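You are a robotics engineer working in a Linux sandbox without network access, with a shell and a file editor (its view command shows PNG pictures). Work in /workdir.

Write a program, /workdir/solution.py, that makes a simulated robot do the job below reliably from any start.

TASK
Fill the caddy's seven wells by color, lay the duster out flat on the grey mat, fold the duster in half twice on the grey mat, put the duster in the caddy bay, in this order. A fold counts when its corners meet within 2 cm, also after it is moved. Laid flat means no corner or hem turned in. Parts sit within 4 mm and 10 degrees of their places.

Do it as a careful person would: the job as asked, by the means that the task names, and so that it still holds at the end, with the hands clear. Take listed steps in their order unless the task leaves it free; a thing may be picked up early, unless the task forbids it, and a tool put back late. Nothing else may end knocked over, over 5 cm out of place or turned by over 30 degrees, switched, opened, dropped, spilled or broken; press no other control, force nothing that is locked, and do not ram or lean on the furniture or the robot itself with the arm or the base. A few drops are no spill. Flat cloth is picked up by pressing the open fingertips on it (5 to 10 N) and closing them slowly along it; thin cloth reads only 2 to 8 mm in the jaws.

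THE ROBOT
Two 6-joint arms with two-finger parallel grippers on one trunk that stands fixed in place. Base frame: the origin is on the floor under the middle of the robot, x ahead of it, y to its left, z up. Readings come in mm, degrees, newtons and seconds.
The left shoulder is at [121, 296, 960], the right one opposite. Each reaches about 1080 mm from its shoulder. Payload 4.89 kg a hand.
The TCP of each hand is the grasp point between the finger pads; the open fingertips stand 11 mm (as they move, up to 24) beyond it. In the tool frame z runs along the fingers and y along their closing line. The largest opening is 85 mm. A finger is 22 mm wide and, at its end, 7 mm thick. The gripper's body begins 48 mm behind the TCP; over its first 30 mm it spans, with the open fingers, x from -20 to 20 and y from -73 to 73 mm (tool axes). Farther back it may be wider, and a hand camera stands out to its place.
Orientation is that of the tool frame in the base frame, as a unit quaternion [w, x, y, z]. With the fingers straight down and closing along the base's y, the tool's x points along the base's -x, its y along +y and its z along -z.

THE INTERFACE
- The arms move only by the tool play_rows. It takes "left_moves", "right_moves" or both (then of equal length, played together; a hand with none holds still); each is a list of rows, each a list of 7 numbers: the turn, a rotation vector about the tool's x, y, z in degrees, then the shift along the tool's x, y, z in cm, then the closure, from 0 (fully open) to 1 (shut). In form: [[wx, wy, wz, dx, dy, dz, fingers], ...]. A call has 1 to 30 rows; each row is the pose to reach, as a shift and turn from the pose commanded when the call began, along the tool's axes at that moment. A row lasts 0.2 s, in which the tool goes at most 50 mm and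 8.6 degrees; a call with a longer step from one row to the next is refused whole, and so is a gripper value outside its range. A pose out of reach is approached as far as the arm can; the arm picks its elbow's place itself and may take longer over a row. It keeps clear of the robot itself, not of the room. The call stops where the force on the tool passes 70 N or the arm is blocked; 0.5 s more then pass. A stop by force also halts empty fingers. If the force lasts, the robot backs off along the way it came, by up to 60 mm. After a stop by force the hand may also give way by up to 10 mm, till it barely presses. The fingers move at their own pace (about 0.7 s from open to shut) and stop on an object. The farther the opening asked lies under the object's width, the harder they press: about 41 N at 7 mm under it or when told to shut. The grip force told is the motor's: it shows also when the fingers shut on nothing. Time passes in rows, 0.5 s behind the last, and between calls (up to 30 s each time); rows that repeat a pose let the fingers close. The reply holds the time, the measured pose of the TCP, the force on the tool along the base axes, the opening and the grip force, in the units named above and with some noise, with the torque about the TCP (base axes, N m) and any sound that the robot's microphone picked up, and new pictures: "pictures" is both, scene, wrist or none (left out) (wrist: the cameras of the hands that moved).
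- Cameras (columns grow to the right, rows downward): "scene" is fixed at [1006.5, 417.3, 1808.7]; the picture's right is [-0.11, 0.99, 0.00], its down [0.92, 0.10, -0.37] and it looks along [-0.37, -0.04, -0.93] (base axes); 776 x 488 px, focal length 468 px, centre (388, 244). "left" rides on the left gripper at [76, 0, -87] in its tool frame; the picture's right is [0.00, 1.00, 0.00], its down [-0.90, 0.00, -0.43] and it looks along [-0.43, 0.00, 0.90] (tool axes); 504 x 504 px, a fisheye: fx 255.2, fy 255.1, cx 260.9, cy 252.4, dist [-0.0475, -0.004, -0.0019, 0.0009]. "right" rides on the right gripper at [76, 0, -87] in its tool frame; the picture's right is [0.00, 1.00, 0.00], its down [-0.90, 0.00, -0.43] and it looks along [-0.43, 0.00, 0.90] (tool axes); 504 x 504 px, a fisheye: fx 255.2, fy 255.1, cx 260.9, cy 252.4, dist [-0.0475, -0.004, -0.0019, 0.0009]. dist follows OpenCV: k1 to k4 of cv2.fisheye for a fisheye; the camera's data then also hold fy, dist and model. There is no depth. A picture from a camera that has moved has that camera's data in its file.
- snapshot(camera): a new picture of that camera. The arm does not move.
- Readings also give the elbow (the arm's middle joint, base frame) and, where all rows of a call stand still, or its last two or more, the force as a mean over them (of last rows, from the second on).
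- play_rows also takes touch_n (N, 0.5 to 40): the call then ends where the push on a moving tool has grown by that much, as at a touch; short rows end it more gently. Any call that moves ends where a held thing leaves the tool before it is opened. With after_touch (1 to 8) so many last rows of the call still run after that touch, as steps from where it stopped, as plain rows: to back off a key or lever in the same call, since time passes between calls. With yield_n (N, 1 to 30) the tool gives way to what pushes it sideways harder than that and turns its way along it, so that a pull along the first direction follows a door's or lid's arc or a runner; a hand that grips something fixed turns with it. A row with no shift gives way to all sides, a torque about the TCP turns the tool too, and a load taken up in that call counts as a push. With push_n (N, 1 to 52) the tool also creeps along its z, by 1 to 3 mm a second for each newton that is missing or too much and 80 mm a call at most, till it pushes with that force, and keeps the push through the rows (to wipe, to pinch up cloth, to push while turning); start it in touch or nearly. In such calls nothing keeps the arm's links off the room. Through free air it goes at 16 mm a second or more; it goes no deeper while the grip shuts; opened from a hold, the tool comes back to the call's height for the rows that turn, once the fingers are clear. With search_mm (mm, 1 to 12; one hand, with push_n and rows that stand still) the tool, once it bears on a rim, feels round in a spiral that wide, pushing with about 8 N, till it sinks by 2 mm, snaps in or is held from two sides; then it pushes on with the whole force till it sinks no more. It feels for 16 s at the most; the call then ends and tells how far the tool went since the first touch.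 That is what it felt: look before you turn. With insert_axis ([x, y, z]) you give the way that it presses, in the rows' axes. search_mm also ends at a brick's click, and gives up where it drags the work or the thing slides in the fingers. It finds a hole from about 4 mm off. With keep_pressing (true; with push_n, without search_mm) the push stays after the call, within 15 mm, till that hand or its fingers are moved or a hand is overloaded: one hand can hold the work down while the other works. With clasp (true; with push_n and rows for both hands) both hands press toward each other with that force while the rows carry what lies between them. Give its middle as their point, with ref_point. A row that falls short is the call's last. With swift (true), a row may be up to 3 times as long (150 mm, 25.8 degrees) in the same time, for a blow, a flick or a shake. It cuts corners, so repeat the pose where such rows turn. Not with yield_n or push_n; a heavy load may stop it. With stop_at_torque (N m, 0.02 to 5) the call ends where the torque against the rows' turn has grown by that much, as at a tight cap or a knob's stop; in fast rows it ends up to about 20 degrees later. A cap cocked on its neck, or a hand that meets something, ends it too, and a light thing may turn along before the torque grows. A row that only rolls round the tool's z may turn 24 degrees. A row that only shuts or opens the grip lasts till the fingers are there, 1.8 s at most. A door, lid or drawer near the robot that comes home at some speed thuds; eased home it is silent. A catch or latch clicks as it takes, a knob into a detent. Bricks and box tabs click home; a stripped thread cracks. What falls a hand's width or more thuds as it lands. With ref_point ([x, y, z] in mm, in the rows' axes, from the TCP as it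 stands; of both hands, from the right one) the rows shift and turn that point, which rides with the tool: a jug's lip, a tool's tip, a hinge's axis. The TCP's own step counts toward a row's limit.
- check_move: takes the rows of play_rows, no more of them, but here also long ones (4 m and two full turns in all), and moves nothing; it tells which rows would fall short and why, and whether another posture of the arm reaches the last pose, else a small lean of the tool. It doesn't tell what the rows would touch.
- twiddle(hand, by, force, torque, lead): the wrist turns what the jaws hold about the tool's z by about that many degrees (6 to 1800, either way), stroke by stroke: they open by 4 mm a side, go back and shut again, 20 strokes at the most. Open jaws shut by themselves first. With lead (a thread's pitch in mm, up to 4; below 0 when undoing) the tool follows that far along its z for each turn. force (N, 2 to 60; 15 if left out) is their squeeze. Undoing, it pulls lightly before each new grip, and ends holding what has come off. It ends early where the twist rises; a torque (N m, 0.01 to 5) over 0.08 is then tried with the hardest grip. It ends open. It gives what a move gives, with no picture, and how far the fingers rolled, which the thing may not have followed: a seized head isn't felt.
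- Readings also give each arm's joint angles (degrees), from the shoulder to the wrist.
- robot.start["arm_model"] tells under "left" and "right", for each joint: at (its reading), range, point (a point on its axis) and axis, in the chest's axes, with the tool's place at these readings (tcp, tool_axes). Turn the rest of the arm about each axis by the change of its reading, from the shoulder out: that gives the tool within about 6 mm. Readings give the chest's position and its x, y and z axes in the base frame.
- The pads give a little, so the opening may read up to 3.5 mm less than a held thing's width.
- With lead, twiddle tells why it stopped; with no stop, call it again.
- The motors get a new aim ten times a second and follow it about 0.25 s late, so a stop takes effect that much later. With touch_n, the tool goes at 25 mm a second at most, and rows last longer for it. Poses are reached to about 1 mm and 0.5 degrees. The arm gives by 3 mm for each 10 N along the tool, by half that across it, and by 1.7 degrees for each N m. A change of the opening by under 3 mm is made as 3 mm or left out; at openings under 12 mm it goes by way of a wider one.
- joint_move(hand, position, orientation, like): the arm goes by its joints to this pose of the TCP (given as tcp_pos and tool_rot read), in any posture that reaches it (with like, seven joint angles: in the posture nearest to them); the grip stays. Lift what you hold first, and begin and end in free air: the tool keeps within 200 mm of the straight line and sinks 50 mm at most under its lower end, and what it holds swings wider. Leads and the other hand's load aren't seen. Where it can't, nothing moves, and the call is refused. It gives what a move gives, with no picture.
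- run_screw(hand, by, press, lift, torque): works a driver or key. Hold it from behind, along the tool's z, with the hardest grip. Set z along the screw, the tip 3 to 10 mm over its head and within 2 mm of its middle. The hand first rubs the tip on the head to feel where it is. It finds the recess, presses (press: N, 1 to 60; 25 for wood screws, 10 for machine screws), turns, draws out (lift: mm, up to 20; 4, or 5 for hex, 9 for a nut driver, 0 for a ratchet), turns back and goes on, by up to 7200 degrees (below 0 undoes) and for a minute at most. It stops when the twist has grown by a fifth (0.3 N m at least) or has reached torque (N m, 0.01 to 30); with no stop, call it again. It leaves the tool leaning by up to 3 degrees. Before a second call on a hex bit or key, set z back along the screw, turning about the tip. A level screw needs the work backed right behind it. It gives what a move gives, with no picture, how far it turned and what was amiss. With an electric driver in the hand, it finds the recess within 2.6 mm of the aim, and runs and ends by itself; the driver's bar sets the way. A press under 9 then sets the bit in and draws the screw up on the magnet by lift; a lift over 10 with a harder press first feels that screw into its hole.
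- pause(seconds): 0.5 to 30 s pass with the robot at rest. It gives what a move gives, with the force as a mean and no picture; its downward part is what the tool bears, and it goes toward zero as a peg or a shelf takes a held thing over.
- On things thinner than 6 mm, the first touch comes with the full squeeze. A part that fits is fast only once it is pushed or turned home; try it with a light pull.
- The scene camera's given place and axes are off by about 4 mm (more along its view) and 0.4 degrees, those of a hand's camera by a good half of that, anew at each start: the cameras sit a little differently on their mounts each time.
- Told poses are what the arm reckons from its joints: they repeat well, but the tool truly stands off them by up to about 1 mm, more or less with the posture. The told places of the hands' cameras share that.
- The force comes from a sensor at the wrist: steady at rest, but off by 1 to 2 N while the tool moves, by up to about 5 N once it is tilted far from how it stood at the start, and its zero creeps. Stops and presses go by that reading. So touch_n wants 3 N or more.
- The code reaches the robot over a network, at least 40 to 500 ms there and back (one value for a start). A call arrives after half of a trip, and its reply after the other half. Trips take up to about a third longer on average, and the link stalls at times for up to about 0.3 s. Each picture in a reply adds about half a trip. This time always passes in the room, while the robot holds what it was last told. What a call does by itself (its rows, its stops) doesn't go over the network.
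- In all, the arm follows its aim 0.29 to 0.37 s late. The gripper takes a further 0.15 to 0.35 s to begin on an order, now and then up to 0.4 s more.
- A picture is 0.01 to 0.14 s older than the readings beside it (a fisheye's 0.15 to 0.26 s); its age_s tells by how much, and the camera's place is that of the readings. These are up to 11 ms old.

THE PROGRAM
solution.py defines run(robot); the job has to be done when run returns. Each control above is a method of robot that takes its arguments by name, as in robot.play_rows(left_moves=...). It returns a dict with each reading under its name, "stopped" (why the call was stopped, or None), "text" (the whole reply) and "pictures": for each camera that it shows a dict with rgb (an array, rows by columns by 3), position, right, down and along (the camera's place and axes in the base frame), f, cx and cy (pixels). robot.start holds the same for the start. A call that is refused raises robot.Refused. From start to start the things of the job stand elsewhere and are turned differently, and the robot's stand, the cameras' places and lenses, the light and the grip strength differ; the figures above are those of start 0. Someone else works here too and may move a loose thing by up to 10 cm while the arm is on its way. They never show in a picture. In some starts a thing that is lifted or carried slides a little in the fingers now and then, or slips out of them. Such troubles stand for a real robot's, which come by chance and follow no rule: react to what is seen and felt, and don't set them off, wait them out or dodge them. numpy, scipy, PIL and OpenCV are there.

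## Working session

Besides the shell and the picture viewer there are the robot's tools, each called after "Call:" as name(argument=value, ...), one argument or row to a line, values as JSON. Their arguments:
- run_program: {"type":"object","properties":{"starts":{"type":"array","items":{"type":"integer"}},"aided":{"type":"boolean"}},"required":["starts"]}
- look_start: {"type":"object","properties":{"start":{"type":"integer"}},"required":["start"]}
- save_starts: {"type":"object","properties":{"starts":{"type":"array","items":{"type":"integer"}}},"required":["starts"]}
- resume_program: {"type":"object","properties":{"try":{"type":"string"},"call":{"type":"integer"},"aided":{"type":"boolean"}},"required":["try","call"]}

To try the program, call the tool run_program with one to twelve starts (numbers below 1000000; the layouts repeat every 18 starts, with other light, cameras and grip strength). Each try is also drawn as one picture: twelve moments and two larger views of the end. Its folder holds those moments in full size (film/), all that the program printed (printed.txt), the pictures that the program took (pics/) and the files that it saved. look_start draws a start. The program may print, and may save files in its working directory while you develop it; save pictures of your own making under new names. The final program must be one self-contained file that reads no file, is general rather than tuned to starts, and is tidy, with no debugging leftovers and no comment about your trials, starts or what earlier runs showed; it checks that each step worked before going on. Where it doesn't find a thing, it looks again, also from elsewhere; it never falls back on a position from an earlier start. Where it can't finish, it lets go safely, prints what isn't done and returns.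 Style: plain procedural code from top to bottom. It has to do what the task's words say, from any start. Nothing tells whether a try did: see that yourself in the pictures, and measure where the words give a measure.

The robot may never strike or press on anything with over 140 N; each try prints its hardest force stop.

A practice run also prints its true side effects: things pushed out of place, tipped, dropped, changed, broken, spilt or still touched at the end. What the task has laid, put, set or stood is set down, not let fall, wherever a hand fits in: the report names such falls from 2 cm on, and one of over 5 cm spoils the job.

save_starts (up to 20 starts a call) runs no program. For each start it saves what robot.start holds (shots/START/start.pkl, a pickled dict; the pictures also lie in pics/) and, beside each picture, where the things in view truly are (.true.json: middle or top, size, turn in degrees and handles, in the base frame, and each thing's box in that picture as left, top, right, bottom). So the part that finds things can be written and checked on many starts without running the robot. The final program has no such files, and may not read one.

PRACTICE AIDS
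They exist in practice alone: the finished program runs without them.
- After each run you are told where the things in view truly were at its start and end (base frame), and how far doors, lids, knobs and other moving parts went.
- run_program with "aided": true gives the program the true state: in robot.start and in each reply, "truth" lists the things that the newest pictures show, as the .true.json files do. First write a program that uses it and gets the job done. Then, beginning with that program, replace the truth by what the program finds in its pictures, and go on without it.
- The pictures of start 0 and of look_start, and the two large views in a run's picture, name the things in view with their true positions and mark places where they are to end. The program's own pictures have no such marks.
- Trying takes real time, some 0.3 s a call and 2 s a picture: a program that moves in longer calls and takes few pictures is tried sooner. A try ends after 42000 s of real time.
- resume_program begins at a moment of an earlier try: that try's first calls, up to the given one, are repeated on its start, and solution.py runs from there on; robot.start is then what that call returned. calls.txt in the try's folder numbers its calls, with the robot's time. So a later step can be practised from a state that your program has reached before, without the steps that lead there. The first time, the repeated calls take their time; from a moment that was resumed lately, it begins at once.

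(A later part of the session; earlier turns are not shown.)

```bash
cd /workdir/dev; ls; wc -l core.py kin.py see.py parts.py cloth.py edge.py main.py dbg.py e12.py; cat edge.py; cat e12.py; cat dbg.py; cat main.py
```

```text
aid.py
cloth.py
core.py
dbg.py
e.py
e1.py
e10.py
e11.py
e12.py
e13.py
e2.py
e3.py
e4.py
e5.py
e6.py
e7.py
e8.py
e9.py
ed1.py
edge.py
kin.py
last.py
lc.sh
lib.py
ls.sh
main.py
mk.sh
old
old_cloth_1.txt
old_cloth_2.txt
old_cloth_3.txt
old_cloth_4.txt
old_cloth_5.txt
old_cloth_6.txt
old_cloth_7.txt
parts.py
pv.py
sc.py
see.py
show.py
st.py
sv.py
t1.py
t10.py
t11.py
t12.py
t13.py
t14.py
t15.py
t16.py
t17.py
t18.py
t19.py
t2.py
t20.py
t3.py
t3b.py
t3c.py
t4.py
t5.py
t6.py
t7.py
t8.py
t9.py
t_det.py
util.py
v.py
wr.py
wv.py
  156 core.py
   92 kin.py
  130 see.py
  426 parts.py
  682 cloth.py
   92 edge.py
   61 main.py
   45 dbg.py
   11 e12.py
 1695 total


# ---------------------------------------------------------------- taking cloth by its faces at the bench's edge

EDGE = -260.0                              # of the bench, from the mat's middle
OVERHANG = 15.0


def face_rot(side, tilt=45.0):
    """Fingers slanting down toward the bench, one above the other; the camera on their left, or with `side` -1 on their right."""
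    return turn([1.0, 0.0, 0.0], tilt) @ tool_rot(90.0 - 90.0 * side)


def jaw_pose(tip, R, opening=0.0):
    """TCP, rotation and opening with the end of the lower finger's pad at `tip`."""
    return np.asarray(tip, float) + opening / 2 * np.sign(R[2, 1]) * R[:, 1] - finger_length(opening) * R[:, 2], R, opening


def take_overhang(grips):
    """Brings a finger up behind the cloth that droops over the bench's edge, lifts it and closes the other finger on it.
    `grips` gives, by hand, the place along the edge, the overhang there and the tool's rotation."""
    stop = lambda out, z, opening: {hand: jaw_pose([x, EDGE - (max(3.0, over - 19.0) if out is None else out), TABLE + z], R, opening) for hand, (x, over, R) in grips.items()}
    for hand in grips:
        travel(hand, *stop(60.0, 70.0, 85.0)[hand])
    together((stop(60.0, -36.0, 85.0), 2), (stop(3.0, -36.0, 85.0), 4), ({}, 1))
    for hand in grips: look(hand) #DBG
    together((stop(3.0, -14.0, 85.0), 3), (stop(None, 5.0, 85.0), 3), ({}, 1))
    for hand in grips: look(hand) #DBG
    together(*[(stop(None, 5.0, w), 1) for w in np.linspace(76.0, 0.0, 10)], ({}, 3))
    for hand in grips: look(hand) #DBG
    log('  faces', [width(hand) for hand in grips]) #DBG
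    return all(width(hand) > 0.4 for hand in grips)


def slip_out(hands):
    """Lifts the upper finger off the cloth and draws the lower one out from under it."""
    held = {hand: (fingertips(hand), pose(hand)[1]) for hand in hands}
    stop = lambda back, up, opening: {hand: jaw_pose(tip + [0.0, -back, up], R, opening) for hand, (tip, R) in held.items()}
    together((stop(0.0, 0.0, 16.0), 3), ({}, 2), (stop(24.0, 3.0, 16.0), 5), (stop(50.0, 50.0, 16.0), 2))


def torque(hand):
    return pose(hand)[1].T @ S['bench'] @ S['now'][hand + '_torque']


def fold_at_edge(ring):
    far, near = sorted(HANDS, key=lambda hand: hand != S['lead'])
    close = measured(ring, 90.0, MAT_TOP + 2.0)
    line = midline(close, 90.0)
    log('fold 1', *line); dbg_cloth('flat') #DBG
    along = unit(line[1] - line[0])
    grips = {hand: (end + inside * along, bearing(along) + 90.0) for hand, end, inside in zip((near, far), line, (25.0, -25.0))}
    end = np.array([188.0 if S['oblique'] else 110.0, EDGE - OVERHANG + SIDE / 2])
    tracks = plan_fold(grips, end, 90.0 if far == 'right' else -90.0, 0.0)
    grips = {hand: (grips[hand][0], reaching(hand, *tracks[hand][0])[1]) for hand in HANDS}
    for hand, (xy, R) in grips.items():
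        travel(hand, tip_pose(at(xy, MAT_TOP + 70.0), R), R, 43.0)
    together(({}, 3), (opened(HANDS, 43.0), 1))
    t0 = {h: torque(h) for h in HANDS}
    press(grips, 43.0)
    log('  torque', [(h[0], (torque(h) - t0[h]).round(3).tolist(), force(h)[2].round(1), round(np.degrees(pose(h)[1][2, 1]), 2), round(np.degrees(pose(h)[1][2, 0]))) for h in HANDS])
    gather(HANDS)
    dbg_cloth('pinched', far); log([fingertips(h).round().tolist() for h in HANDS])
    follow(tracks, 1)
    let_go(HANDS)


def fold_from_edge(ring):
    close = measure(ring.mean(0), 90.0, MAT_TOP + 3.0)
    quad = four_corners(close)
    log('strip', quad.round().tolist())
    xs = np.sort(quad[np.argsort(quad[:, 1])[:2], 0]) + [15.0, -15.0]
    ends = quad[np.argsort(quad[:, 1])[2:]]
    overs = SIDE - 3.0 + EDGE - ends[np.argsort(ends[:, 0]), 1]
    log('overs', overs)
    grips = {hand: (x, over, face_rot(side)) for hand, x, over, side in zip(HANDS, xs, overs, (1.0, -1.0))}
    if not take_overhang(grips): raise Trouble('miss')
    stop = lambda y, z: ({hand: jaw_pose([x, y, MAT_TOP + z], R) for hand, (x, _, R) in grips.items()}, 1)
    dbg_cloth('gripped', 'left')
    together(stop(EDGE - 5.0, 40.0), stop(EDGE - 40.0, 290.0), stop(EDGE - 50.0, 290.0), stop(EDGE - 45.0, 150.0), ({}, 3), speed=150.0)
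    dbg_cloth('hang', 'left'); look('right')
    together(stop(-180.0, 100.0), stop(-5.0, 105.0), ({}, 2), speed=130.0)
    dbg_cloth('fore', 'scene'); look('right')
    together(stop(-110.0, 80.0), ({}, 2), speed=100.0)
    dbg_cloth('back', 'left'); look('right')
    C = np.array([to_bench(c) for c in tr(('duster',))[0]['own_corners']])
    low = C[np.argsort(C[:, 2])[:2]].mean(0); high = C[np.argsort(C[:, 2])[2:]].mean(0)
    y = low[1] + overs[0] - 4.0
    grips = {hand: (x + low[0] - high[0], o, R) for hand, (x, o, R) in grips.items()}
    together(stop(y + 15.0, 25.0), stop(y, 11.0), ({}, 2), speed=80.0)
    dbg_cloth('laid', 'left'); look('right')
    slip_out(HANDS)

def run(robot):
    dbg_begin(robot)
    log('WELLS')
    try:
        fold_at_edge(survey())
        ring = survey()
        fold_from_edge(ring)
        ring = survey()
    except Trouble as t: log('TROUBLE',t)
    log('END',time.time()-T0)


import time
T0=time.time()
def log(*a):
    with open('log.txt','a') as f: print('%4d'%S['now'].get('clock',0),*a,file=f)
def tr(name):
    return [x for x in S['now'].get('truth') or [] if x['name'] in name]
def dbg_part(xy,R):
    T=[to_bench(x['centre'])[:2] for x in tr(('paint pot','wax stick'))]
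    if T:
        d=xy-min(T,key=lambda t:dist(t,xy)); log('  seen-true along,left',(axes(bearing(R[:,2]))@d).round(1))
def dbg_parts():
    if 'truth' not in S['now']: return
    S['now'].update(truth=S['robot'].snapshot(camera='scene').get('truth'))
    log('  parts',[(int(x['size'][0]),to_bench(x['centre']).round().astype(int).tolist(),x['tilt']) for x in tr(('paint pot','wax stick'))])
DROP=set()
def dbg_drop(hand,k):
    if k not in DROP: return False
    DROP.discard(k); p,R=pose(hand)
    move(hand,(p,turn(at(heading(bearing(R[:,2])+30+S['now']['clock']*37%120),0),-34 if k<3 else -20)@R)); move(hand,(None,None,width(hand)+8,1),(None,None,None,4)); move(hand,(p,R,0.0)); return True
np.set_printoptions(precision=2,suppress=True,linewidth=170,legacy='1.25')
def dbg_cloth(tag,cam=None):
    if 'truth' not in S['now']: return
    if cam: note(S['robot'].snapshot(camera=cam))
    d=tr(('duster',))
    if not d: return log(tag,'unseen')
    d=d[0]; C=np.array([to_bench(c) for c in d['own_corners']]); C[:,2]-=722
    G=np.linalg.norm(C[:,None]-C,axis=2); pairs=min(max(G[0,1],G[2,3]),max(G[0,3],G[1,2]))
    log('TRUE',tag,' '.join('(%d,%d,%d)'%tuple(c.round()) for c in C),'top',d['top_z']-722,'open',d['lies_open'],'pairs %d all %d'%(pairs,G.max()),'w',width('left'),width('right'))
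MATS=[{'top': [582.0, 547.0, 722.0], 'yaw': -45.0}, {'top': [798.0, 25.0, 722.0], 'yaw': -90.0}, {'top': [582.0, 547.0, 722.0], 'yaw': -45.0}, {'top': [798.0, 25.0, 722.0], 'yaw': -90.0}, {'top': [582.0, 547.0, 722.0], 'yaw': -45.0}, {'top': [582.0, 547.0, 722.0], 'yaw': -45.0}, {'top': [798.0, -25.0, 722.0], 'yaw': -90.0}, {'top': [798.0, -25.0, 722.0], 'yaw': -90.0}, {'top': [582.0, 547.0, 722.0], 'yaw': -45.0}, {'top': [798.0, -125.0, 722.0], 'yaw': -90.0}, {'top': [798.0, 25.0, 722.0], 'yaw': -90.0}, {'top': [582.0, 547.0, 722.0], 'yaw': -45.0}, {'top': [798.0, -25.0, 722.0], 'yaw': -90.0}, {'top': [582.0, 547.0, 722.0], 'yaw': -45.0}, {'top': [798.0, -25.0, 722.0], 'yaw': -90.0}, {'top': [798.0, -25.0, 722.0], 'yaw': -90.0}, {'top': [798.0, 25.0, 722.0], 'yaw': -90.0}, {'top': [582.0, 547.0, 722.0], 'yaw': -45.0}]
def dbg_begin(robot,start=None):
    begin(robot)
    for h in HANDS: S['opening'][h]=width(h) if width(h)>8 else 0.0
    m=MATS[start%18] if start is not None else [x for x in note(robot.snapshot(camera='scene'))['truth'] if x['name']=='grey mat'][0]
    S['origin']=at(m['top'],0); S['bench']=turn(UP,-m['yaw'])
    S['oblique']=dist(shoulder('right'),(0,0))>1000.
    S['lead']='left' if S['oblique'] else 'right'
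    S['caddy']=np.array([508.,42.]),0.
V={}
def dbg_diff(tag,cam):
    note(S['robot'].snapshot(camera=cam)); d=tr(('duster',))
    if not d: return log(tag,'unseen')
    C=np.array([to_bench(c) for c in d[0]['own_corners']])
    log(tag,'span01 %d span32 %d'%(dist(C[0],C[1]),dist(C[3],C[2])),(C[3]-C[0]).round(),(C[2]-C[1]).round(),'w',width('left'),width('right'))


# ---------------------------------------------------------------- the job

def find_bench():
    """Sets the bench's frame on the mat, finds the caddy roughly and chooses the hands."""
    centre, yaw, _ = find_mat(placed(S['robot'].start['pictures']['scene']))
    S.update(origin=at(centre, 0.0), bench=turn(UP, -yaw))
    S['caddy'] = find_caddy(placed(S['robot'].start['pictures']['scene']), (0.0, 50.0), (750.0, 330.0))[1:]
    S['oblique'] = dist(shoulder('right'), (0.0, 0.0)) > 1000.0
    S['lead'] = 'left' if S['oblique'] else 'right'


def true_bench(hand):
    """Moves the bench's frame to where the hand's camera sees the mat, and the scene camera's place along with it."""
    centre, _, fitting = fit_mat(without_hand(look_from(hand, np.array([0.0, -40.0]), 1100.0, 0.0)), np.zeros(2), 0.0)
    log('true_bench', centre, round(_, 2), round(fitting, 2)) #DBG
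    if fitting > 0.35:
        scene = placed(S['robot'].start['pictures']['scene'])
        S['lens_shift']['scene'] = np.array([scene[k] for k in ('right', 'down', 'along')]) @ at(centre, 0.0)
        S.update(origin=S['origin'] + at(centre, 0.0) @ S['bench'], caddy=(S['caddy'][0] - centre, S['caddy'][1]))


def put_duster_away(hand):
    """Lays the duster flat, folds it twice and stows it; where a step doesn't come out right, begins again."""
    for slack in (14.0, 16.0, 18.0, 18.0, 18.0)[:V.get('rounds', 3)]:
        fold_once(lay_flat())
        ring = survey()
        if not (lies_folded(ring, SIDE, slack - 1.0) and on_mat(ring)):
            if abs(share(ring) - 0.52) < 0.08:
                lay_by_hem(ring, [corner for corner in likely_corners(ring) if ring[corner[1], 1] > ring[:, 1].mean()])
            continue
        fold_again(ring)
        ring = survey()
        for _ in range(3):
            if not lies_folded(ring, SIDE / 2, slack + 1.0):
                break
            sight_caddy(hand)
            stow(ring)
            ring = in_bay()
            dbg_cloth('stowed') #DBG
            if ring is not None and lies_folded(ring, SIDE / 2, slack + 4.0):
                return
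            ring = survey()
    raise Trouble('the duster is not folded and in the bay')


def run(robot):
    begin(robot)
    try:
        find_bench()
        hand = min(HANDS, key=lambda h: dist(shoulder(h), S['caddy'][0]))
        park('left' if hand == 'right' else 'right')
        fill_wells(hand)
        log('WELLS'); dbg_parts() #DBG
        true_bench(hand)
        put_duster_away(hand)
    except Trouble as trouble:
        print('Not done:', trouble)
        log('TROUBLE', trouble) #DBG
    log('END', time.time() - T0) #DBG
```

```bash
cd /workdir/dev; cat core.py kin.py
```

```text
import itertools

import cv2
import numpy as np
from scipy import ndimage
from scipy.optimize import least_squares, linear_sum_assignment
from scipy.spatial.transform import Rotation

HANDS = ('left', 'right')
UP = np.array([0.0, 0.0, 1.0])
LENS = np.array([76.0, 0.0, -87.0])        # hand camera, tool frame
TABLE, MAT_TOP = 720.0, 722.0
MAT_HALF = np.array([200.0, 220.0])
WALLS = np.array([715.0, 345.0])           # at the bench's end and behind it, from the mat's middle
ARM_RADIUS = 65.0
HAND_BULK = np.array([[85.0, 0.0, -92.0], [0.0, 62.0, -58.0], [0.0, -62.0, -58.0]])

S = {}                                     # robot, newest readings and what has been found


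class Trouble(Exception):
    """A step that can't be finished."""


# ---------------------------------------------------------------- geometry

def unit(v):
    v = np.asarray(v, float)
    return v / (np.linalg.norm(v) + 1e-12)


def dist(a, b):
    return np.linalg.norm(np.asarray(a)[..., :2] - np.asarray(b)[..., :2], axis=-1)


def at(xy, z):
    return np.array([xy[0], xy[1], z], float)


def heading(deg):
    return np.array([np.cos(np.radians(deg)), np.sin(np.radians(deg))])


def bearing(v):
    return float(np.degrees(np.arctan2(v[1], v[0])))


def wrap(deg):
    return (deg + 180.0) % 360.0 - 180.0


def axes(deg):
    """Rows: the x and y directions of a frame turned by `deg`."""
    return np.array([heading(deg), heading(deg + 90.0)])


def turn(axis, deg):
    x, y, z = unit(axis)
    K = np.array([[0.0, -z, y], [z, 0.0, -x], [-y, x, 0.0]])
    return np.eye(3) + np.sin(np.radians(deg)) * K + (1.0 - np.cos(np.radians(deg))) * K @ K


def tool_rot(yaw, tilt=0.0):
    """Fingers down, camera behind them as seen along `yaw`, fingertips swung forward by `tilt`."""
    return turn(UP, yaw) @ turn([0, 1, 0], 180.0 - tilt)


def reach_rot(yaw, tilt):
    """Fingertips swung toward `yaw` by `tilt`, with the camera above them."""
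    return tool_rot(yaw + 180.0, -tilt)


# ---------------------------------------------------------------- readings and moves, in the bench's frame

def to_bench(p):
    return S['bench'] @ (np.asarray(p, float) - S['origin'])


def note(reply):
    S['now'].update({k: v for k, v in reply.items() if k != 'pictures'})
    return reply


def pose(hand):
    w, x, y, z = S['now'][hand + '_tool_rot']
    return to_bench(S['now'][hand + '_tcp_pos']), S['bench'] @ Rotation.from_quat([x, y, z, w]).as_matrix()


def width(hand):
    return S['now'][hand + '_grip_width']


def force(hand):
    return S['bench'] @ S['now'][hand + '_force']


def closure(opening):
    return float(np.clip(1.0 - opening / 85.0, 0.0, 1.0))


def finger_length(opening):
    """How far the fingertips stand beyond the TCP."""
    return float(np.interp(opening, [0, 20, 42, 60, 85], [23.5, 23.3, 21.8, 18.5, 10.7]))


def sample(hand, stops, speed):
    """Poses and openings, one for each row, along straight legs through `stops` (place, rotation, opening, rows)."""
    p, R = pose(hand)
    w = S['opening'][hand]
    rows = []
    for stop in stops:
        q, Q, v, n = (old if new is None else new for old, new in zip((p, R, w, 1), (*stop, None, None, None)))
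        spin = Rotation.from_matrix(R.T @ Q).as_rotvec()
        n = int(np.ceil(max(n, np.linalg.norm(q - p) / (0.2 * speed), np.degrees(np.linalg.norm(spin)) / 8.0)))
        rows += [(p + t * (q - p), R @ Rotation.from_rotvec(t * spin).as_matrix(), w + t * (v - w)) for t in np.arange(1, n + 1) / n]
        p, R, w = q, Q, v
    return rows


def play(tracks, **options):
    """Plays the rows of one or both hands; tells whether they all ran."""
    n = max(len(track) for track in tracks.values())
    for first in range(0, n, 30):
        moves = {}
        for hand, track in tracks.items():
            p, R = pose(hand)
            rows = (track + [track[-1]] * n)[first:min(first + 30, n)]
            moves[hand + '_moves'] = [[*np.degrees(Rotation.from_matrix(R.T @ Q).as_rotvec()).tolist(), *(R.T @ (q - p) / 10).tolist(), closure(w)]
                                      for q, Q, w in rows]
            S['opening'][hand] = rows[-1][2]
        reply = note(S['robot'].play_rows(**moves, **options))
        if reply['stopped'] or 'short by' in reply['text']:
            if not options: log('SHORT', (reply['stopped'] or '')[:70], [l[-130:] for l in reply['text'].split('\n') if 'short by' in l]) #DBG
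            return False
    return True


def move(hand, *stops, speed=220.0, **options):
    return play({hand: sample(hand, stops, speed)}, **options)


def placed(pic):
    """A picture with its camera's place and axes in the bench's frame."""
    return {**pic, 'position': to_bench(pic['position']), **{k: S['bench'] @ pic[k] for k in ('right', 'down', 'along')}}


def snap(camera):
    pic = placed(note(S['robot'].snapshot(camera=camera))['pictures'][camera])
    pic['position'] = pic['position'] + S['lens_shift'][camera] @ [pic['right'], pic['down'], pic['along']]
    return pic


def begin(robot):
    S.update(robot=robot, now=dict(robot.start), origin=np.zeros(3), bench=np.eye(3), arms=read_arms(robot.start))
    S['opening'] = {hand: width(hand) for hand in HANDS}
    S['lens_shift'] = {camera: np.zeros(3) for camera in (*HANDS, 'scene')}


def read_arms(start):
    """Link lengths of both arms, from the arm model."""
    arms = {}
    for hand, model in start['arm_model'].items():
        pts = np.array(model['point']) + start['chest position']
        n = np.array(model['axis'][1])
        flat = lambda v: np.linalg.norm(v - (v @ n) * n)
        along = np.array(model['axis'][5])
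        tool_z = np.array(model['axis'][6])
        wrist = pts[5] + ((pts[6] - pts[5]) @ along) * along
        arms[hand] = dict(base=pts[0], side=(wrist - pts[0]) @ n, upper=flat(pts[3] - pts[1]), fore=flat(pts[4] - pts[3]),
                          neck=flat(wrist - pts[4]), hand=abs((np.array(model['tcp']) + start['chest position'] - wrist) @ tool_z))
    return arms


def posture(hand, p, R):
    """Spare reach (mm), roll of the last joint (degrees) and the arm's joints as points, elbow up."""
    arm = S['arms'][hand]
    base = to_bench(arm['base'])
    wrist = p - arm['hand'] * R[:, 2]
    d = wrist - base
    phi = np.arctan2(d[1], d[0]) - np.arcsin(np.clip(arm['side'] / np.hypot(d[0], d[1]), -1, 1))
    out, n = np.array([np.cos(phi), np.sin(phi), 0.0]), np.array([-np.sin(phi), np.cos(phi), 0.0])
    u = unit(np.cross(R[:, 2], n))
    e = wrist - arm['neck'] * u - base
    r, h = e @ out, e[2]
    span = np.hypot(r, h)
    a, b = arm['upper'], arm['fore']
    rise = np.arctan2(h, r) + np.arccos(np.clip((a * a + span * span - b * b) / (2 * a * span), -1, 1))
    elbow = base + a * (np.cos(rise) * out + np.sin(rise) * UP)
    roll = np.degrees(np.arctan2(R[:, 1] @ -u, R[:, 0] @ -u))
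    return a + b - span, roll, [base, elbow, base + r * out + h * UP, wrist - arm['neck'] * u, wrist, p]


def travel(hand, p, R, opening=None, speed=240.0):
    """Straight to a pose through free air, rolling the way that the last joint allows."""
    p0, R0 = pose(hand)
    r0, r1 = posture(hand, p0, R0)[1], posture(hand, p, R)[1]
    n = int(abs(r1 - r0) // 24) + 1
    stops = []
    for t in np.arange(1, n) / n:
        q, z = p0 + t * (p - p0), unit(R0[:, 2] + t * (R[:, 2] - R0[:, 2]))
        y = unit(np.cross(z, [1.0, 0.0, 0.0]))
        Q = np.column_stack([np.cross(y, z), y, z])
        stops.append((q, Q @ turn(UP, posture(hand, q, Q)[1] - r0 - t * (r1 - r0)), opening))
    return move(hand, *stops, (p, R, opening), speed=speed)


def margin(hand, p, R):
    """How far (mm) a pose stays from the arm's limits and from the walls."""
    spare, roll, joints = posture(hand, p, R)
    arm = np.array(joints[1:5])[:, :2] + ARM_RADIUS
    bulk = (p + HAND_BULK @ R.T)[:, :2] + 22.0
    return min(spare - 6.0, 2.0 * (169.0 - abs(roll)), np.min(WALLS - arm), np.min(WALLS - bulk))


def shoulder(hand):
    return to_bench(S['arms'][hand]['base'])


def park(hand, wider=0.0):
    """Draws a hand back from the bench, out of the other's way and of the scene camera's view."""
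    yaw = wider + (130.0 if hand == 'left' else 90.0)
    p = at(shoulder(hand)[:2] + 420.0 * heading(yaw), 1050.0)
    if np.linalg.norm(pose(hand)[0] - p) > 20.0:
        travel(hand, p, tool_rot(yaw))


def look(hand):
    move(hand, (None, None, None, 1))
    return snap(hand)


def look_from(hand, spot, height, opening=None):
    """A picture of the hand's camera from about this place, the camera above the fingers."""
    ahead = bearing(spot[:2] - shoulder(hand)[:2])
    side = 1.0 if posture(hand, *pose(hand))[1] > -90.0 else -1.0
    options = []
    for short in (0.0, 60.0, 120.0, 200.0):
        for tilt in (12.0, 24.0):
            for yaw in ahead + np.arange(-90.0, 91.0, 10.0):
                R = reach_rot(yaw, tilt)
                p = at(spot[:2] - (0.25 * (height - TABLE) + short) * heading(yaw), height) - R @ LENS
                roll = posture(hand, p, R)[1]
                if margin(hand, p, R) > 0:
                    options.append((short + tilt + abs(yaw - ahead) / 3 + 40 * (roll * side < 0), p, R))
    if not options:
        raise Trouble('a place on the bench is out of sight')
    travel(hand, *min(options, key=lambda o: o[0])[1:], opening)
    return look(hand)
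```

```bash
cd /workdir/dev; sed -n 1,380p cloth.py
```

```text
# ---------------------------------------------------------------- seeing the duster

SIDE = 298.0                               # of the flat duster
FOUR_LAYERS = 2.6                          # the least that they read in the jaws
SLIDE = 24.0                               # bares the lower hem of the doubled duster
NEAREST_PINCH = 385.0                      # to a shoulder: a folded arm doesn't press evenly


def yellowness(rgb):
    return np.nan_to_num((rgb[..., :2].min(-1) - rgb[..., 2]) / (rgb[..., :2].max(-1) + 20.0))


def disc(radius):
    return cv2.getStructuringElement(cv2.MORPH_ELLIPSE, (2 * radius + 1, 2 * radius + 1))


def duster_outline(pic, z=MAT_TOP + 2.0):
    """Points 1 mm apart round the largest strongly yellow patch of the bench, counter-clockwise; None if there is none."""
    grid = plan_grid((130.0, 10.0), (560.0, 330.0), 1.0)
    yellow = cv2.GaussianBlur(yellowness(colours(pic, grid, z)), (0, 0), 1.0)
    if np.sum(yellow > 0.36) < 1500:
        return None
    level = np.percentile(yellow[yellow > 0.36], 75)
    core = cv2.morphologyEx(np.uint8(yellow > 0.66 * level), cv2.MORPH_OPEN, disc(2))
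    mask = cv2.morphologyEx(cv2.dilate(core, disc(4)) & (yellow > 0.42 * level), cv2.MORPH_CLOSE, disc(2))
    rings = cv2.findContours(mask, cv2.RETR_EXTERNAL, cv2.CHAIN_APPROX_NONE)[0]
    if not rings:
        return None
    column, row = max(rings, key=cv2.contourArea)[::-1, 0].T
    ring = ndimage.gaussian_filter1d(grid[row, column], 1.5, axis=0, mode='wrap')
    run = np.cumsum(dist(ring, np.roll(ring, 1, 0)))
    return np.column_stack([np.interp(np.arange(run[-1]), run, c, period=run[-1]) for c in ring.T])


def share(ring):
    """How much of the flat duster an outline covers."""
    return cv2.contourArea(np.float32(ring)) / SIDE ** 2


def cross(a, b):
    return a[..., 0] * b[..., 1] - a[..., 1] * b[..., 0]


def stretch(ring, first, last):
    return np.roll(ring, -first, 0)[:(last - first) % len(ring) + 1]


def line_through(points):
    along, spot = cv2.fitLine(np.float32(points), cv2.DIST_HUBER, 1.0, 0.01, 0.01).reshape(2, 2).astype(float)
    return spot, along * np.sign(along @ (points[-1] - points[0]) + 1e-9)


def meeting(a, b):
    return a[0] + a[1] * cross(b[0] - a[0], b[1]) / (cross(a[1], b[1]) + 1e-9)


def four_corners(ring):
    """Where the four sides of a roughly square-cornered outline meet, counter-clockwise."""
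    marks = np.sort(cv2.convexHull(np.float32(ring[::4]), returnPoints=False)[:, 0]) * 4
    hull = ring[marks]
    spans = cross(hull[None, :, None] - hull[:, None, None], hull[None, None, :] - hull[:, None, None])
    i, j = np.unravel_index((spans.max(2) - spans.min(2)).argmax(), spans.shape[:2])
    marks = np.sort(marks[[i, spans[i, j].argmin(), j, spans[i, j].argmax()]])
    sides = [stretch(ring, a, b) for a, b in zip(marks, np.roll(marks, -1))]
    lines = [line_through(side[len(side) // 12:len(side) - len(side) // 12]) for side in sides]
    return np.array([meeting(lines[k - 1], lines[k]) for k in range(4)])


def side_lengths(ring):
    quad = four_corners(ring)
    return dist(quad, np.roll(quad, -1, 0))


def likely_corners(ring):
    """Points of an outline that may be corners of the cloth: how unlike one each is, its index, and the directions of its two hems."""
    onward, back = (np.roll(ring, -step, 0) - ring for step in (30, -30))
    angle = np.degrees(np.arctan2(cross(onward, back), np.sum(onward * back, 1))) % 360.0
    found = []
    for k in np.flatnonzero((ndimage.minimum_filter1d(angle, 61, mode='wrap') == angle) & (angle < 135.0)):
        hems = stretch(ring, k + 10, k + 70), stretch(ring, k - 70, k - 10)[::-1]
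        lines = [line_through(hem) for hem in hems]
        bent = sum(abs(cross(hem - spot, along)).max() for hem, (spot, along) in zip(hems, lines))
        skew = abs(wrap(bearing(lines[1][1]) - bearing(lines[0][1]) - 90.0))
        found.append((min(bent / 5.0, 2.0) + skew / 15.0 + min(dist(meeting(*lines), ring[k]) / 15.0, 1.5), k, lines[0][1], lines[1][1]))
    return found


def hem_at(pic, spot, outward):
    """Where the yellow ends on a line through `spot`."""
    grid = plan_grid(spot, (30.0, 8.0), 0.5, bearing(outward))
    profile = yellowness(colours(pic, grid, MAT_TOP + 1.0)).mean(0)
    return grid[16, np.convolve(profile, [-1, -1, -1, -1, 0, 1, 1, 1, 1], 'valid').argmax() + 4]


def survey():
    """The duster's outline with both hands drawn back."""
    for hand in HANDS + HANDS:
        park(hand)
    ring = duster_outline(snap('scene'))
    dbg_cloth('survey') #DBG
    for spot in [(0.0, -60.0), (300.0, -60.0), (0.0, 160.0), (300.0, 160.0)]:
        if ring is not None and share(ring) > 0.08:
            return ring
        ring = duster_outline(without_hand(look_from(S['lead'], np.array(spot), 1090.0, 0.0)))
        park(S['lead'])
    raise Trouble('the duster is not to be seen')


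def measure(centre, yaw, z):
    """The duster's outline seen from above along `yaw`, which makes it truest across that line."""
    hand, height = S['lead'], 1100.0
    views = [(at(centre[:2] - 0.2 * (height - TABLE) * heading(a), height) - reach_rot(a, 8.0) @ LENS, reach_rot(a, 8.0)) for a in (yaw, yaw + 180.0)]
    views += [(at(centre[:2] + 0.2 * (height - TABLE) * heading(a), height) - tool_rot(a, 8.0) @ LENS, tool_rot(a, 8.0)) for a in (yaw, yaw + 180.0)]
    views = [view for view in views if margin(hand, *view) > 0.0]
    if views:
        travel(hand, *views[0], 0.0)
    ring = duster_outline(without_hand(look(hand) if views else look_from(hand, centre, height, 0.0)), z)
    park(hand)
    return ring


# ---------------------------------------------------------------- planning for one or both hands

def tip_pose(tip, R, opening=0.0):
    """The TCP's place with the fingertips over `tip` and their lowest edge at its height."""
    return tip - finger_length(opening) * R[:, 2] + 11.0 * abs(R[2, 0]) * UP


def arm_gap(poses):
    """The least gap between the two arms, taken as chains of balls."""
    chains = []
    for hand, (p, R) in poses.items():
        base, elbow, fore, neck, wrist, _ = posture(hand, p, R)[2]
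        side, flange = neck - fore, p - 110.0 * R[:, 2]
        links = [(base + side, elbow + side, 70.0), (elbow, fore, 50.0), (neck, wrist, 50.0), (wrist, flange, 50.0), (flange, p, 30.0), (flange, p + R @ LENS, 30.0)]
        chains.append(np.concatenate([np.linspace([*a, radius], [*b, radius], 12) for a, b, radius in links]))
    a, b = chains[0][:, None], chains[-1]
    return np.min(np.linalg.norm(a[..., :3] - b[:, :3], axis=2) - a[..., 3] - b[:, 3]) if len(chains) > 1 else np.inf


def reaching(hand, tip, R, opening=0.0):
    """TCP and rotation that bring the fingertips to `tip`, swung outward as far as the reach asks for, and that swing
    (degrees; infinite if none does). Near the bench both fingertips stay at one height."""
    height, outward = tip[2] - MAT_TOP, np.cross(at(tip - shoulder(hand), 0.0), UP)
    pivots = [R[:, 1] * np.sign(R[:, 1] @ outward + 1e-9)] * int(height < 20.0) + [outward] * int(height > 10.0)
    for axis, swing in itertools.product(pivots, range(0, 58, 3)):
        Q = turn(axis, swing) @ R
        if min(margin(hand, tip_pose(tip + rise * UP, Q), Q) for rise in (0.0, 70.0 * (height < 20.0))) > 6.0:
            return tip_pose(tip, Q, opening), Q, swing
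    return tip_pose(tip, R, opening), R, np.inf


def splayed(tip, yaw, other):
    """The tool's rotation along `yaw`, leaning away from the other hand's fingertips where they are close."""
    return tool_rot(yaw, np.clip((240.0 - dist(tip, other)) / 5.0, 0.0, 22.0) * np.sign(heading(yaw) @ (other - tip)[:2]))


def plan_ways(ways, leans=None):
    """Fingertip places and rotations along each hand's way, a list of places and closing directions that begins with the pinch;
    None if the arms can't go there. `leans` may give, by hand, the tilt to keep toward the left of the closing direction."""
    choices = []
    for (hand, way), other in zip(ways.items(), reversed(ways.values())):
        choices.append([])
        for side in (90.0, -90.0):
            track = [(tip, tool_rot(closing + side, leans[hand] * side / 90.0) if leans else splayed(tip, closing + side, near)) for (tip, closing), (near, _) in zip(way, other)]
            poses = [reaching(hand, *stop) for stop in track]
            swings, rolls = np.array([(swing, posture(hand, p, R)[1]) for p, R, swing in poses]).T
            if swings.max() < np.inf and np.all(abs(np.diff(rolls)) < 150.0) and dist(way[0][0], shoulder(hand)) > NEAREST_PINCH:
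                hover = poses[0][0] + 70.0 * UP, poses[0][1]
                choices[-1].append((swings.max() + 2 * swings[0] + abs(rolls).max() / 10, track, [hover] + [stop[:2] for stop in poses]))
    for combination in sorted(itertools.product(*choices), key=lambda c: sum(choice[0] for choice in c)):
        if all(arm_gap(dict(zip(ways, poses))) > 12.0 for poses in zip(*[choice[2] for choice in combination])):
            return dict(zip(ways, [choice[1] for choice in combination]))
    return None


def bar_ways(grips, route):
    """Ways for two hands that hold the ends of a line of cloth. `grips` gives each hand's pinch as place and closing direction,
    `route` the line's middle, height, bearing from the left hand to the right, and length."""
    ways = {}
    for hand, sign in zip(HANDS, (-0.5, 0.5)):
        xy, closing = grips[hand]
        ways[hand] = [(at(xy, MAT_TOP), closing)]
        across = 90.0 * round(wrap(closing - route[0][2]) / 90.0)
        ways[hand] += [(at(middle + sign * length * heading(yaw), MAT_TOP + z), yaw + across) for middle, z, yaw, length in route]
    return ways


def swung(grips, height, start, yaw):
    """A route that lifts a line of cloth to this height and takes it, turning, to a new place."""
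    line = grips['right'][0] - grips['left'][0]
    middle, length = (grips['right'][0] + grips['left'][0]) / 2, np.linalg.norm(line)
    turning = wrap(yaw - bearing(line))
    steps = [(0.0, 60.0), (0.25, height), (0.5, height), (0.75, height), (1.0, height)]
    return [(middle + t * (start - middle), z, bearing(line) + t * turning, length) for t, z in steps]


# ---------------------------------------------------------------- handling cloth

def together(*legs, speed=150.0, **options):
    """Moves hands in step. Each leg gives, by hand, (place, rotation, opening) and the least number of rows."""
    now = {hand: (*pose(hand), S['opening'][hand]) for stops, _ in legs for hand in stops}
    tracks = {hand: [] for hand in now}
    for stops, rows in legs:
        for hand, old in now.items():
            now[hand] = p, R, _ = [a if b is None else b for a, b in zip(old, (*stops.get(hand, ()), None, None, None))]
            rows = max(rows, np.linalg.norm(p - old[0]) / (0.2 * speed), np.degrees(Rotation.from_matrix(old[1].T @ R).magnitude()) / 8.0)
        for hand in now:
            tracks[hand].append((*now[hand], np.ceil(rows)))
    return play({hand: sample(hand, track, speed) for hand, track in tracks.items()}, **options)


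def shifted(hands, shift):
    return {hand: (pose(hand)[0] + shift,) for hand in hands}


def opened(hands, opening):
    return {hand: (None, None, opening) for hand in hands}


def has_cloth(hands):
    return all(width(hand) > 0.8 for hand in hands)


def press(grips, opening, push=7.5):
    """Sets the open fingertips on the cloth, at a place and with a rotation for each hand."""
    over = lambda z: {hand: (tip_pose(at(xy, MAT_TOP + z), R, opening), R, opening) for hand, (xy, R) in grips.items()}
    together((over(22.0), 2), (over(7.0), 3))
    together((opened(grips, opening), 7), push_n=push)


def gather(hands, push=7.5):
    """Closes the pressed fingers slowly along the cloth and eases off."""
    if not together((opened(hands, 0.0), 9), ({}, 2), push_n=push) and 'force' not in (S['now']['stopped'] or ''):
        log('  GATHER CUT', S['now']['text'][:400].replace('\n', ' '), [S['now'][h + '_joint angles'] for h in hands]) #DBG
        together((opened(hands, 0.0), 1), ({}, 3), push_n=push)
    log('  gathered', [(round(force(hand)[2], 1), width(hand)) for hand in hands], S['now']['stopped'] or '') #DBG
    together((shifted(hands, 6.0 * UP), 2), ({}, 2))
    return has_cloth(hands)


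def follow(tracks, first, last=None, speed=130.0):
    """Takes the held cloth along a part of the planned tracks, keeping each hand as far off its track as it is now.
    Tells whether the cloth is still in the fingers."""
    off = {hand: track[first - 1][1].T @ at(fingertips(hand) - track[first - 1][0], 0.0) for hand, track in tracks.items()}
    legs = [({hand: reaching(hand, tip + at(R @ off[hand], 0.0), R)[:2] for hand, (tip, R) in zip(tracks, stops)}, 1) for stops in zip(*tracks.values())]
    arrived = together(*legs[first:last], speed=speed)
    if not arrived: log('LOST', [width(hand) for hand in HANDS]) #DBG
    return has_cloth(tracks) and (arrived or together(legs[first:last][-1], speed=speed) or has_cloth(tracks))


def fingertips(hand):
    p, R = pose(hand)
    return p + finger_length(S['opening'][hand]) * R[:, 2]


def rise_clear(hands):
    """Lifts the empty hands off the bench, drawing the right one aside where the arms would meet."""
    together((shifted(hands, 26.0 * UP), 3))
    (p, R), left = pose('right'), pose('left')
    if arm_gap({'left': left, 'right': (p + 70.0 * UP, R)}) < 25.0:
        aside = [p + at(120.0 * heading(yaw), 15.0) for yaw in range(0, 360, 30)]
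        move('right', (max(aside, key=lambda q: min(arm_gap({'left': left, 'right': (q, R)}), 3.0 * margin('right', q, R))), R))
    together((shifted(hands, 35.0 * UP), 2))


def let_go(hands, opening=30.0):
    """Lays down whatever still hangs from the hands, opens and rises."""
    laden = [hand for hand in hands if S['opening'][hand] == 0.0 and has_cloth([hand]) and fingertips(hand)[2] > MAT_TOP + 50.0]
    if len(laden) == 1:
        hand, tip = laden[0], fingertips(laden[0])
        park(HANDS[hand == 'left'])
        move(hand, reaching(hand, at([-90.0 if tip[0] > 40.0 else 170.0, -120.0], MAT_TOP + 20.0), pose(hand)[1])[:2], speed=130.0)
    elif laden:
        together((shifted(laden, (MAT_TOP + 25.0 - min(fingertips(hand)[2] for hand in laden)) * UP), 1), speed=130.0)
    hands = laden or hands
    together((opened(hands, opening), 3), ({}, 2))
    rise_clear(hands)


def iron(strokes):
    """Holds the cloth down with one fingertip while the other slides outward over it, turning out what is turned in.
    `strokes` gives, by hand, the place that is held, the outward direction and the tool's rotation."""
    spread = lambda opening, z: {hand: (tip_pose(at(held + opening / 2 * outward, z[hand]), R, opening), R, opening) for hand, (held, outward, R) in strokes.items()}
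    together((spread(14.0, dict.fromkeys(strokes, MAT_TOP + 35.0)), 2))
    press({hand: (held + 7.0 * outward, R) for hand, (held, outward, R) in strokes.items()}, 14.0, 6.0)
    level = {hand: fingertips(hand)[2] - 11.0 * abs(R[2, 0]) for hand, (_, _, R) in strokes.items()}
    together(*[(spread(opening, level), 1) for opening in np.linspace(18.0, 85.0, 17)], ({}, 2), push_n=6.0)
    log('  ironed', [(force(h).round().tolist(), width(h)) for h in strokes], S['now']['stopped'] or '') #DBG
    together((shifted(strokes, 8.0 * UP), 2), (shifted(strokes, 40.0 * UP), 1))


def level_spot(xy, R, opening, inward):
    """The nearest place inward where both fingertips stand on one side of the mat's edge."""
    for spot in xy + np.arange(0.0, 45.0, 3.0)[:, None] * inward:
        first, second = ((abs(spot + side * (opening / 2 + 3.0) * R[:2, 1]) < MAT_HALF).all() for side in (-1.0, 1.0))
        if first == second:
            return spot
    return xy


def pinch_corners(tracks, corners, opening):
    """Looks at each corner from close above, corrects the aim by what it sees, and pinches."""
    grips = {}
    for hand, (corner, inward) in corners.items():
        xy, R = tracks[hand][0][0][:2], reaching(hand, *tracks[hand][0])[1]
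        arrived = travel(hand, tip_pose(at(xy, MAT_TOP + 70.0), R), R, 85.0)
        ring = duster_outline(look(hand)) if arrived else None
        near = [] if ring is None else ring[dist(ring, corner) < 28.0]
        if len(near) < 20:
            return False
        seen = near[np.argmin(near @ inward)]
        log('  corner', hand, corner, seen - corner) #DBG
        grips[hand] = level_spot(xy + seen - corner, R, opening, inward), R
    press(grips, opening)
    return gather(list(grips))


# ---------------------------------------------------------------- laying the duster flat

def clear_of_caddy(xy):
    """Whether the open fingers fit here: beside the caddy or in the middle of its bay."""
    return not over_caddy(xy, 45.0) or abs(axes(S['caddy'][1]) @ (xy - on_caddy(BAY))).max() < BAY_HALF - 40.0


def tip_grips(ring, toward):
    """Pinches at the likely corners of an outline, those farthest along `toward` first: the corner with its inward direction,
    and the pinch's place with its closing direction."""
    grips = []
    for _, k, onward, back in sorted(likely_corners(ring), key=lambda c: c[0] - ring[c[1]] @ toward):
        for hem, across in itertools.permutations(sorted((onward, back), key=lambda along: -along @ toward)):
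            grips.append(((ring[k], unit(onward + back)), (ring[k] + 31.0 * hem + 13.0 * across, bearing(hem))))
    return [grip for grip in grips if clear_of_caddy(grip[1][0])]


def drag_by_corner(grips, goal, ahead, stops):
    """Takes the duster by the first corner in reach and draws it along `ahead` to the goal.
    `stops` are places on the way, as their distances before the goal and their heights."""
    hand = S['lead']
    for (held, (xy, closing)), turning in itertools.product(grips, (1.0, 0.5, 0.0)):
        trailing = closing + turning * wrap(bearing(-ahead) - bearing(held[1]))
        way = [(at(xy, MAT_TOP), closing), (at(xy + 25.0 * ahead, MAT_TOP + 60.0), closing)]
        way += [(at(goal - short * ahead, MAT_TOP + z), trailing) for short, z in (*stops, (30.0, 65.0), (-5.0, 35.0), (0.0, 18.0))]
        tracks = plan_ways({hand: way})
        if tracks:
            log('drag', held[0], round(closing), stops[0]) #DBG
            if pinch_corners(tracks, {hand: held}, 45.0):
                follow(tracks, 1)
            let_go([hand], 45.0)
            return


def drag_onto_mat(ring):
    """Draws the duster low across the mat by one corner, which opens it out behind."""
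    goal = np.array([-140.0, -10.0])
    ahead = unit(goal - ring.mean(0))
    drag_by_corner(tip_grips(ring, ahead / 40.0), goal, ahead, [(0.65 * dist(ring, goal).min(), 70.0)])


def lay_frame():
    """The bearing from the left hand to the right at which both reach well, and the place for the flat duster."""
    return (-80.0, np.array([14.0, -30.0])) if S['oblique'] else (0.0, np.array([0.0, -42.0]))


def plan_lay(grips, side, span, reach, height):
    """Tracks that hang the duster between the hands, stretch it to `span` and lay it down on the mat to one side,
    with the hands ending `reach` beyond the mat's middle; and the way that it is drawn."""
    yaw, centre = lay_frame()
    ahead = heading(yaw + 90.0 * side)
    end = centre + reach * ahead
    route = swung(grips, height, end - (height - 20.0) * ahead, yaw)
    stops = (height - 20.0, height), (height - 45.0, height - 50.0), (80.0, 80.0), (10.0, 25.0), (0.0, 12.0)
    route += [(end - back * ahead, z, route[-1][2], span) for back, z in stops]
    return all(clear_of_caddy(xy) for xy, _ in grips.values()) and plan_ways(bar_ways(grips, route)), ahead


def hang_and_lay(tracks, held, opening):
    """Pinches two corners, hangs the duster taut between them and lays it down; tells whether it is still held."""
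```

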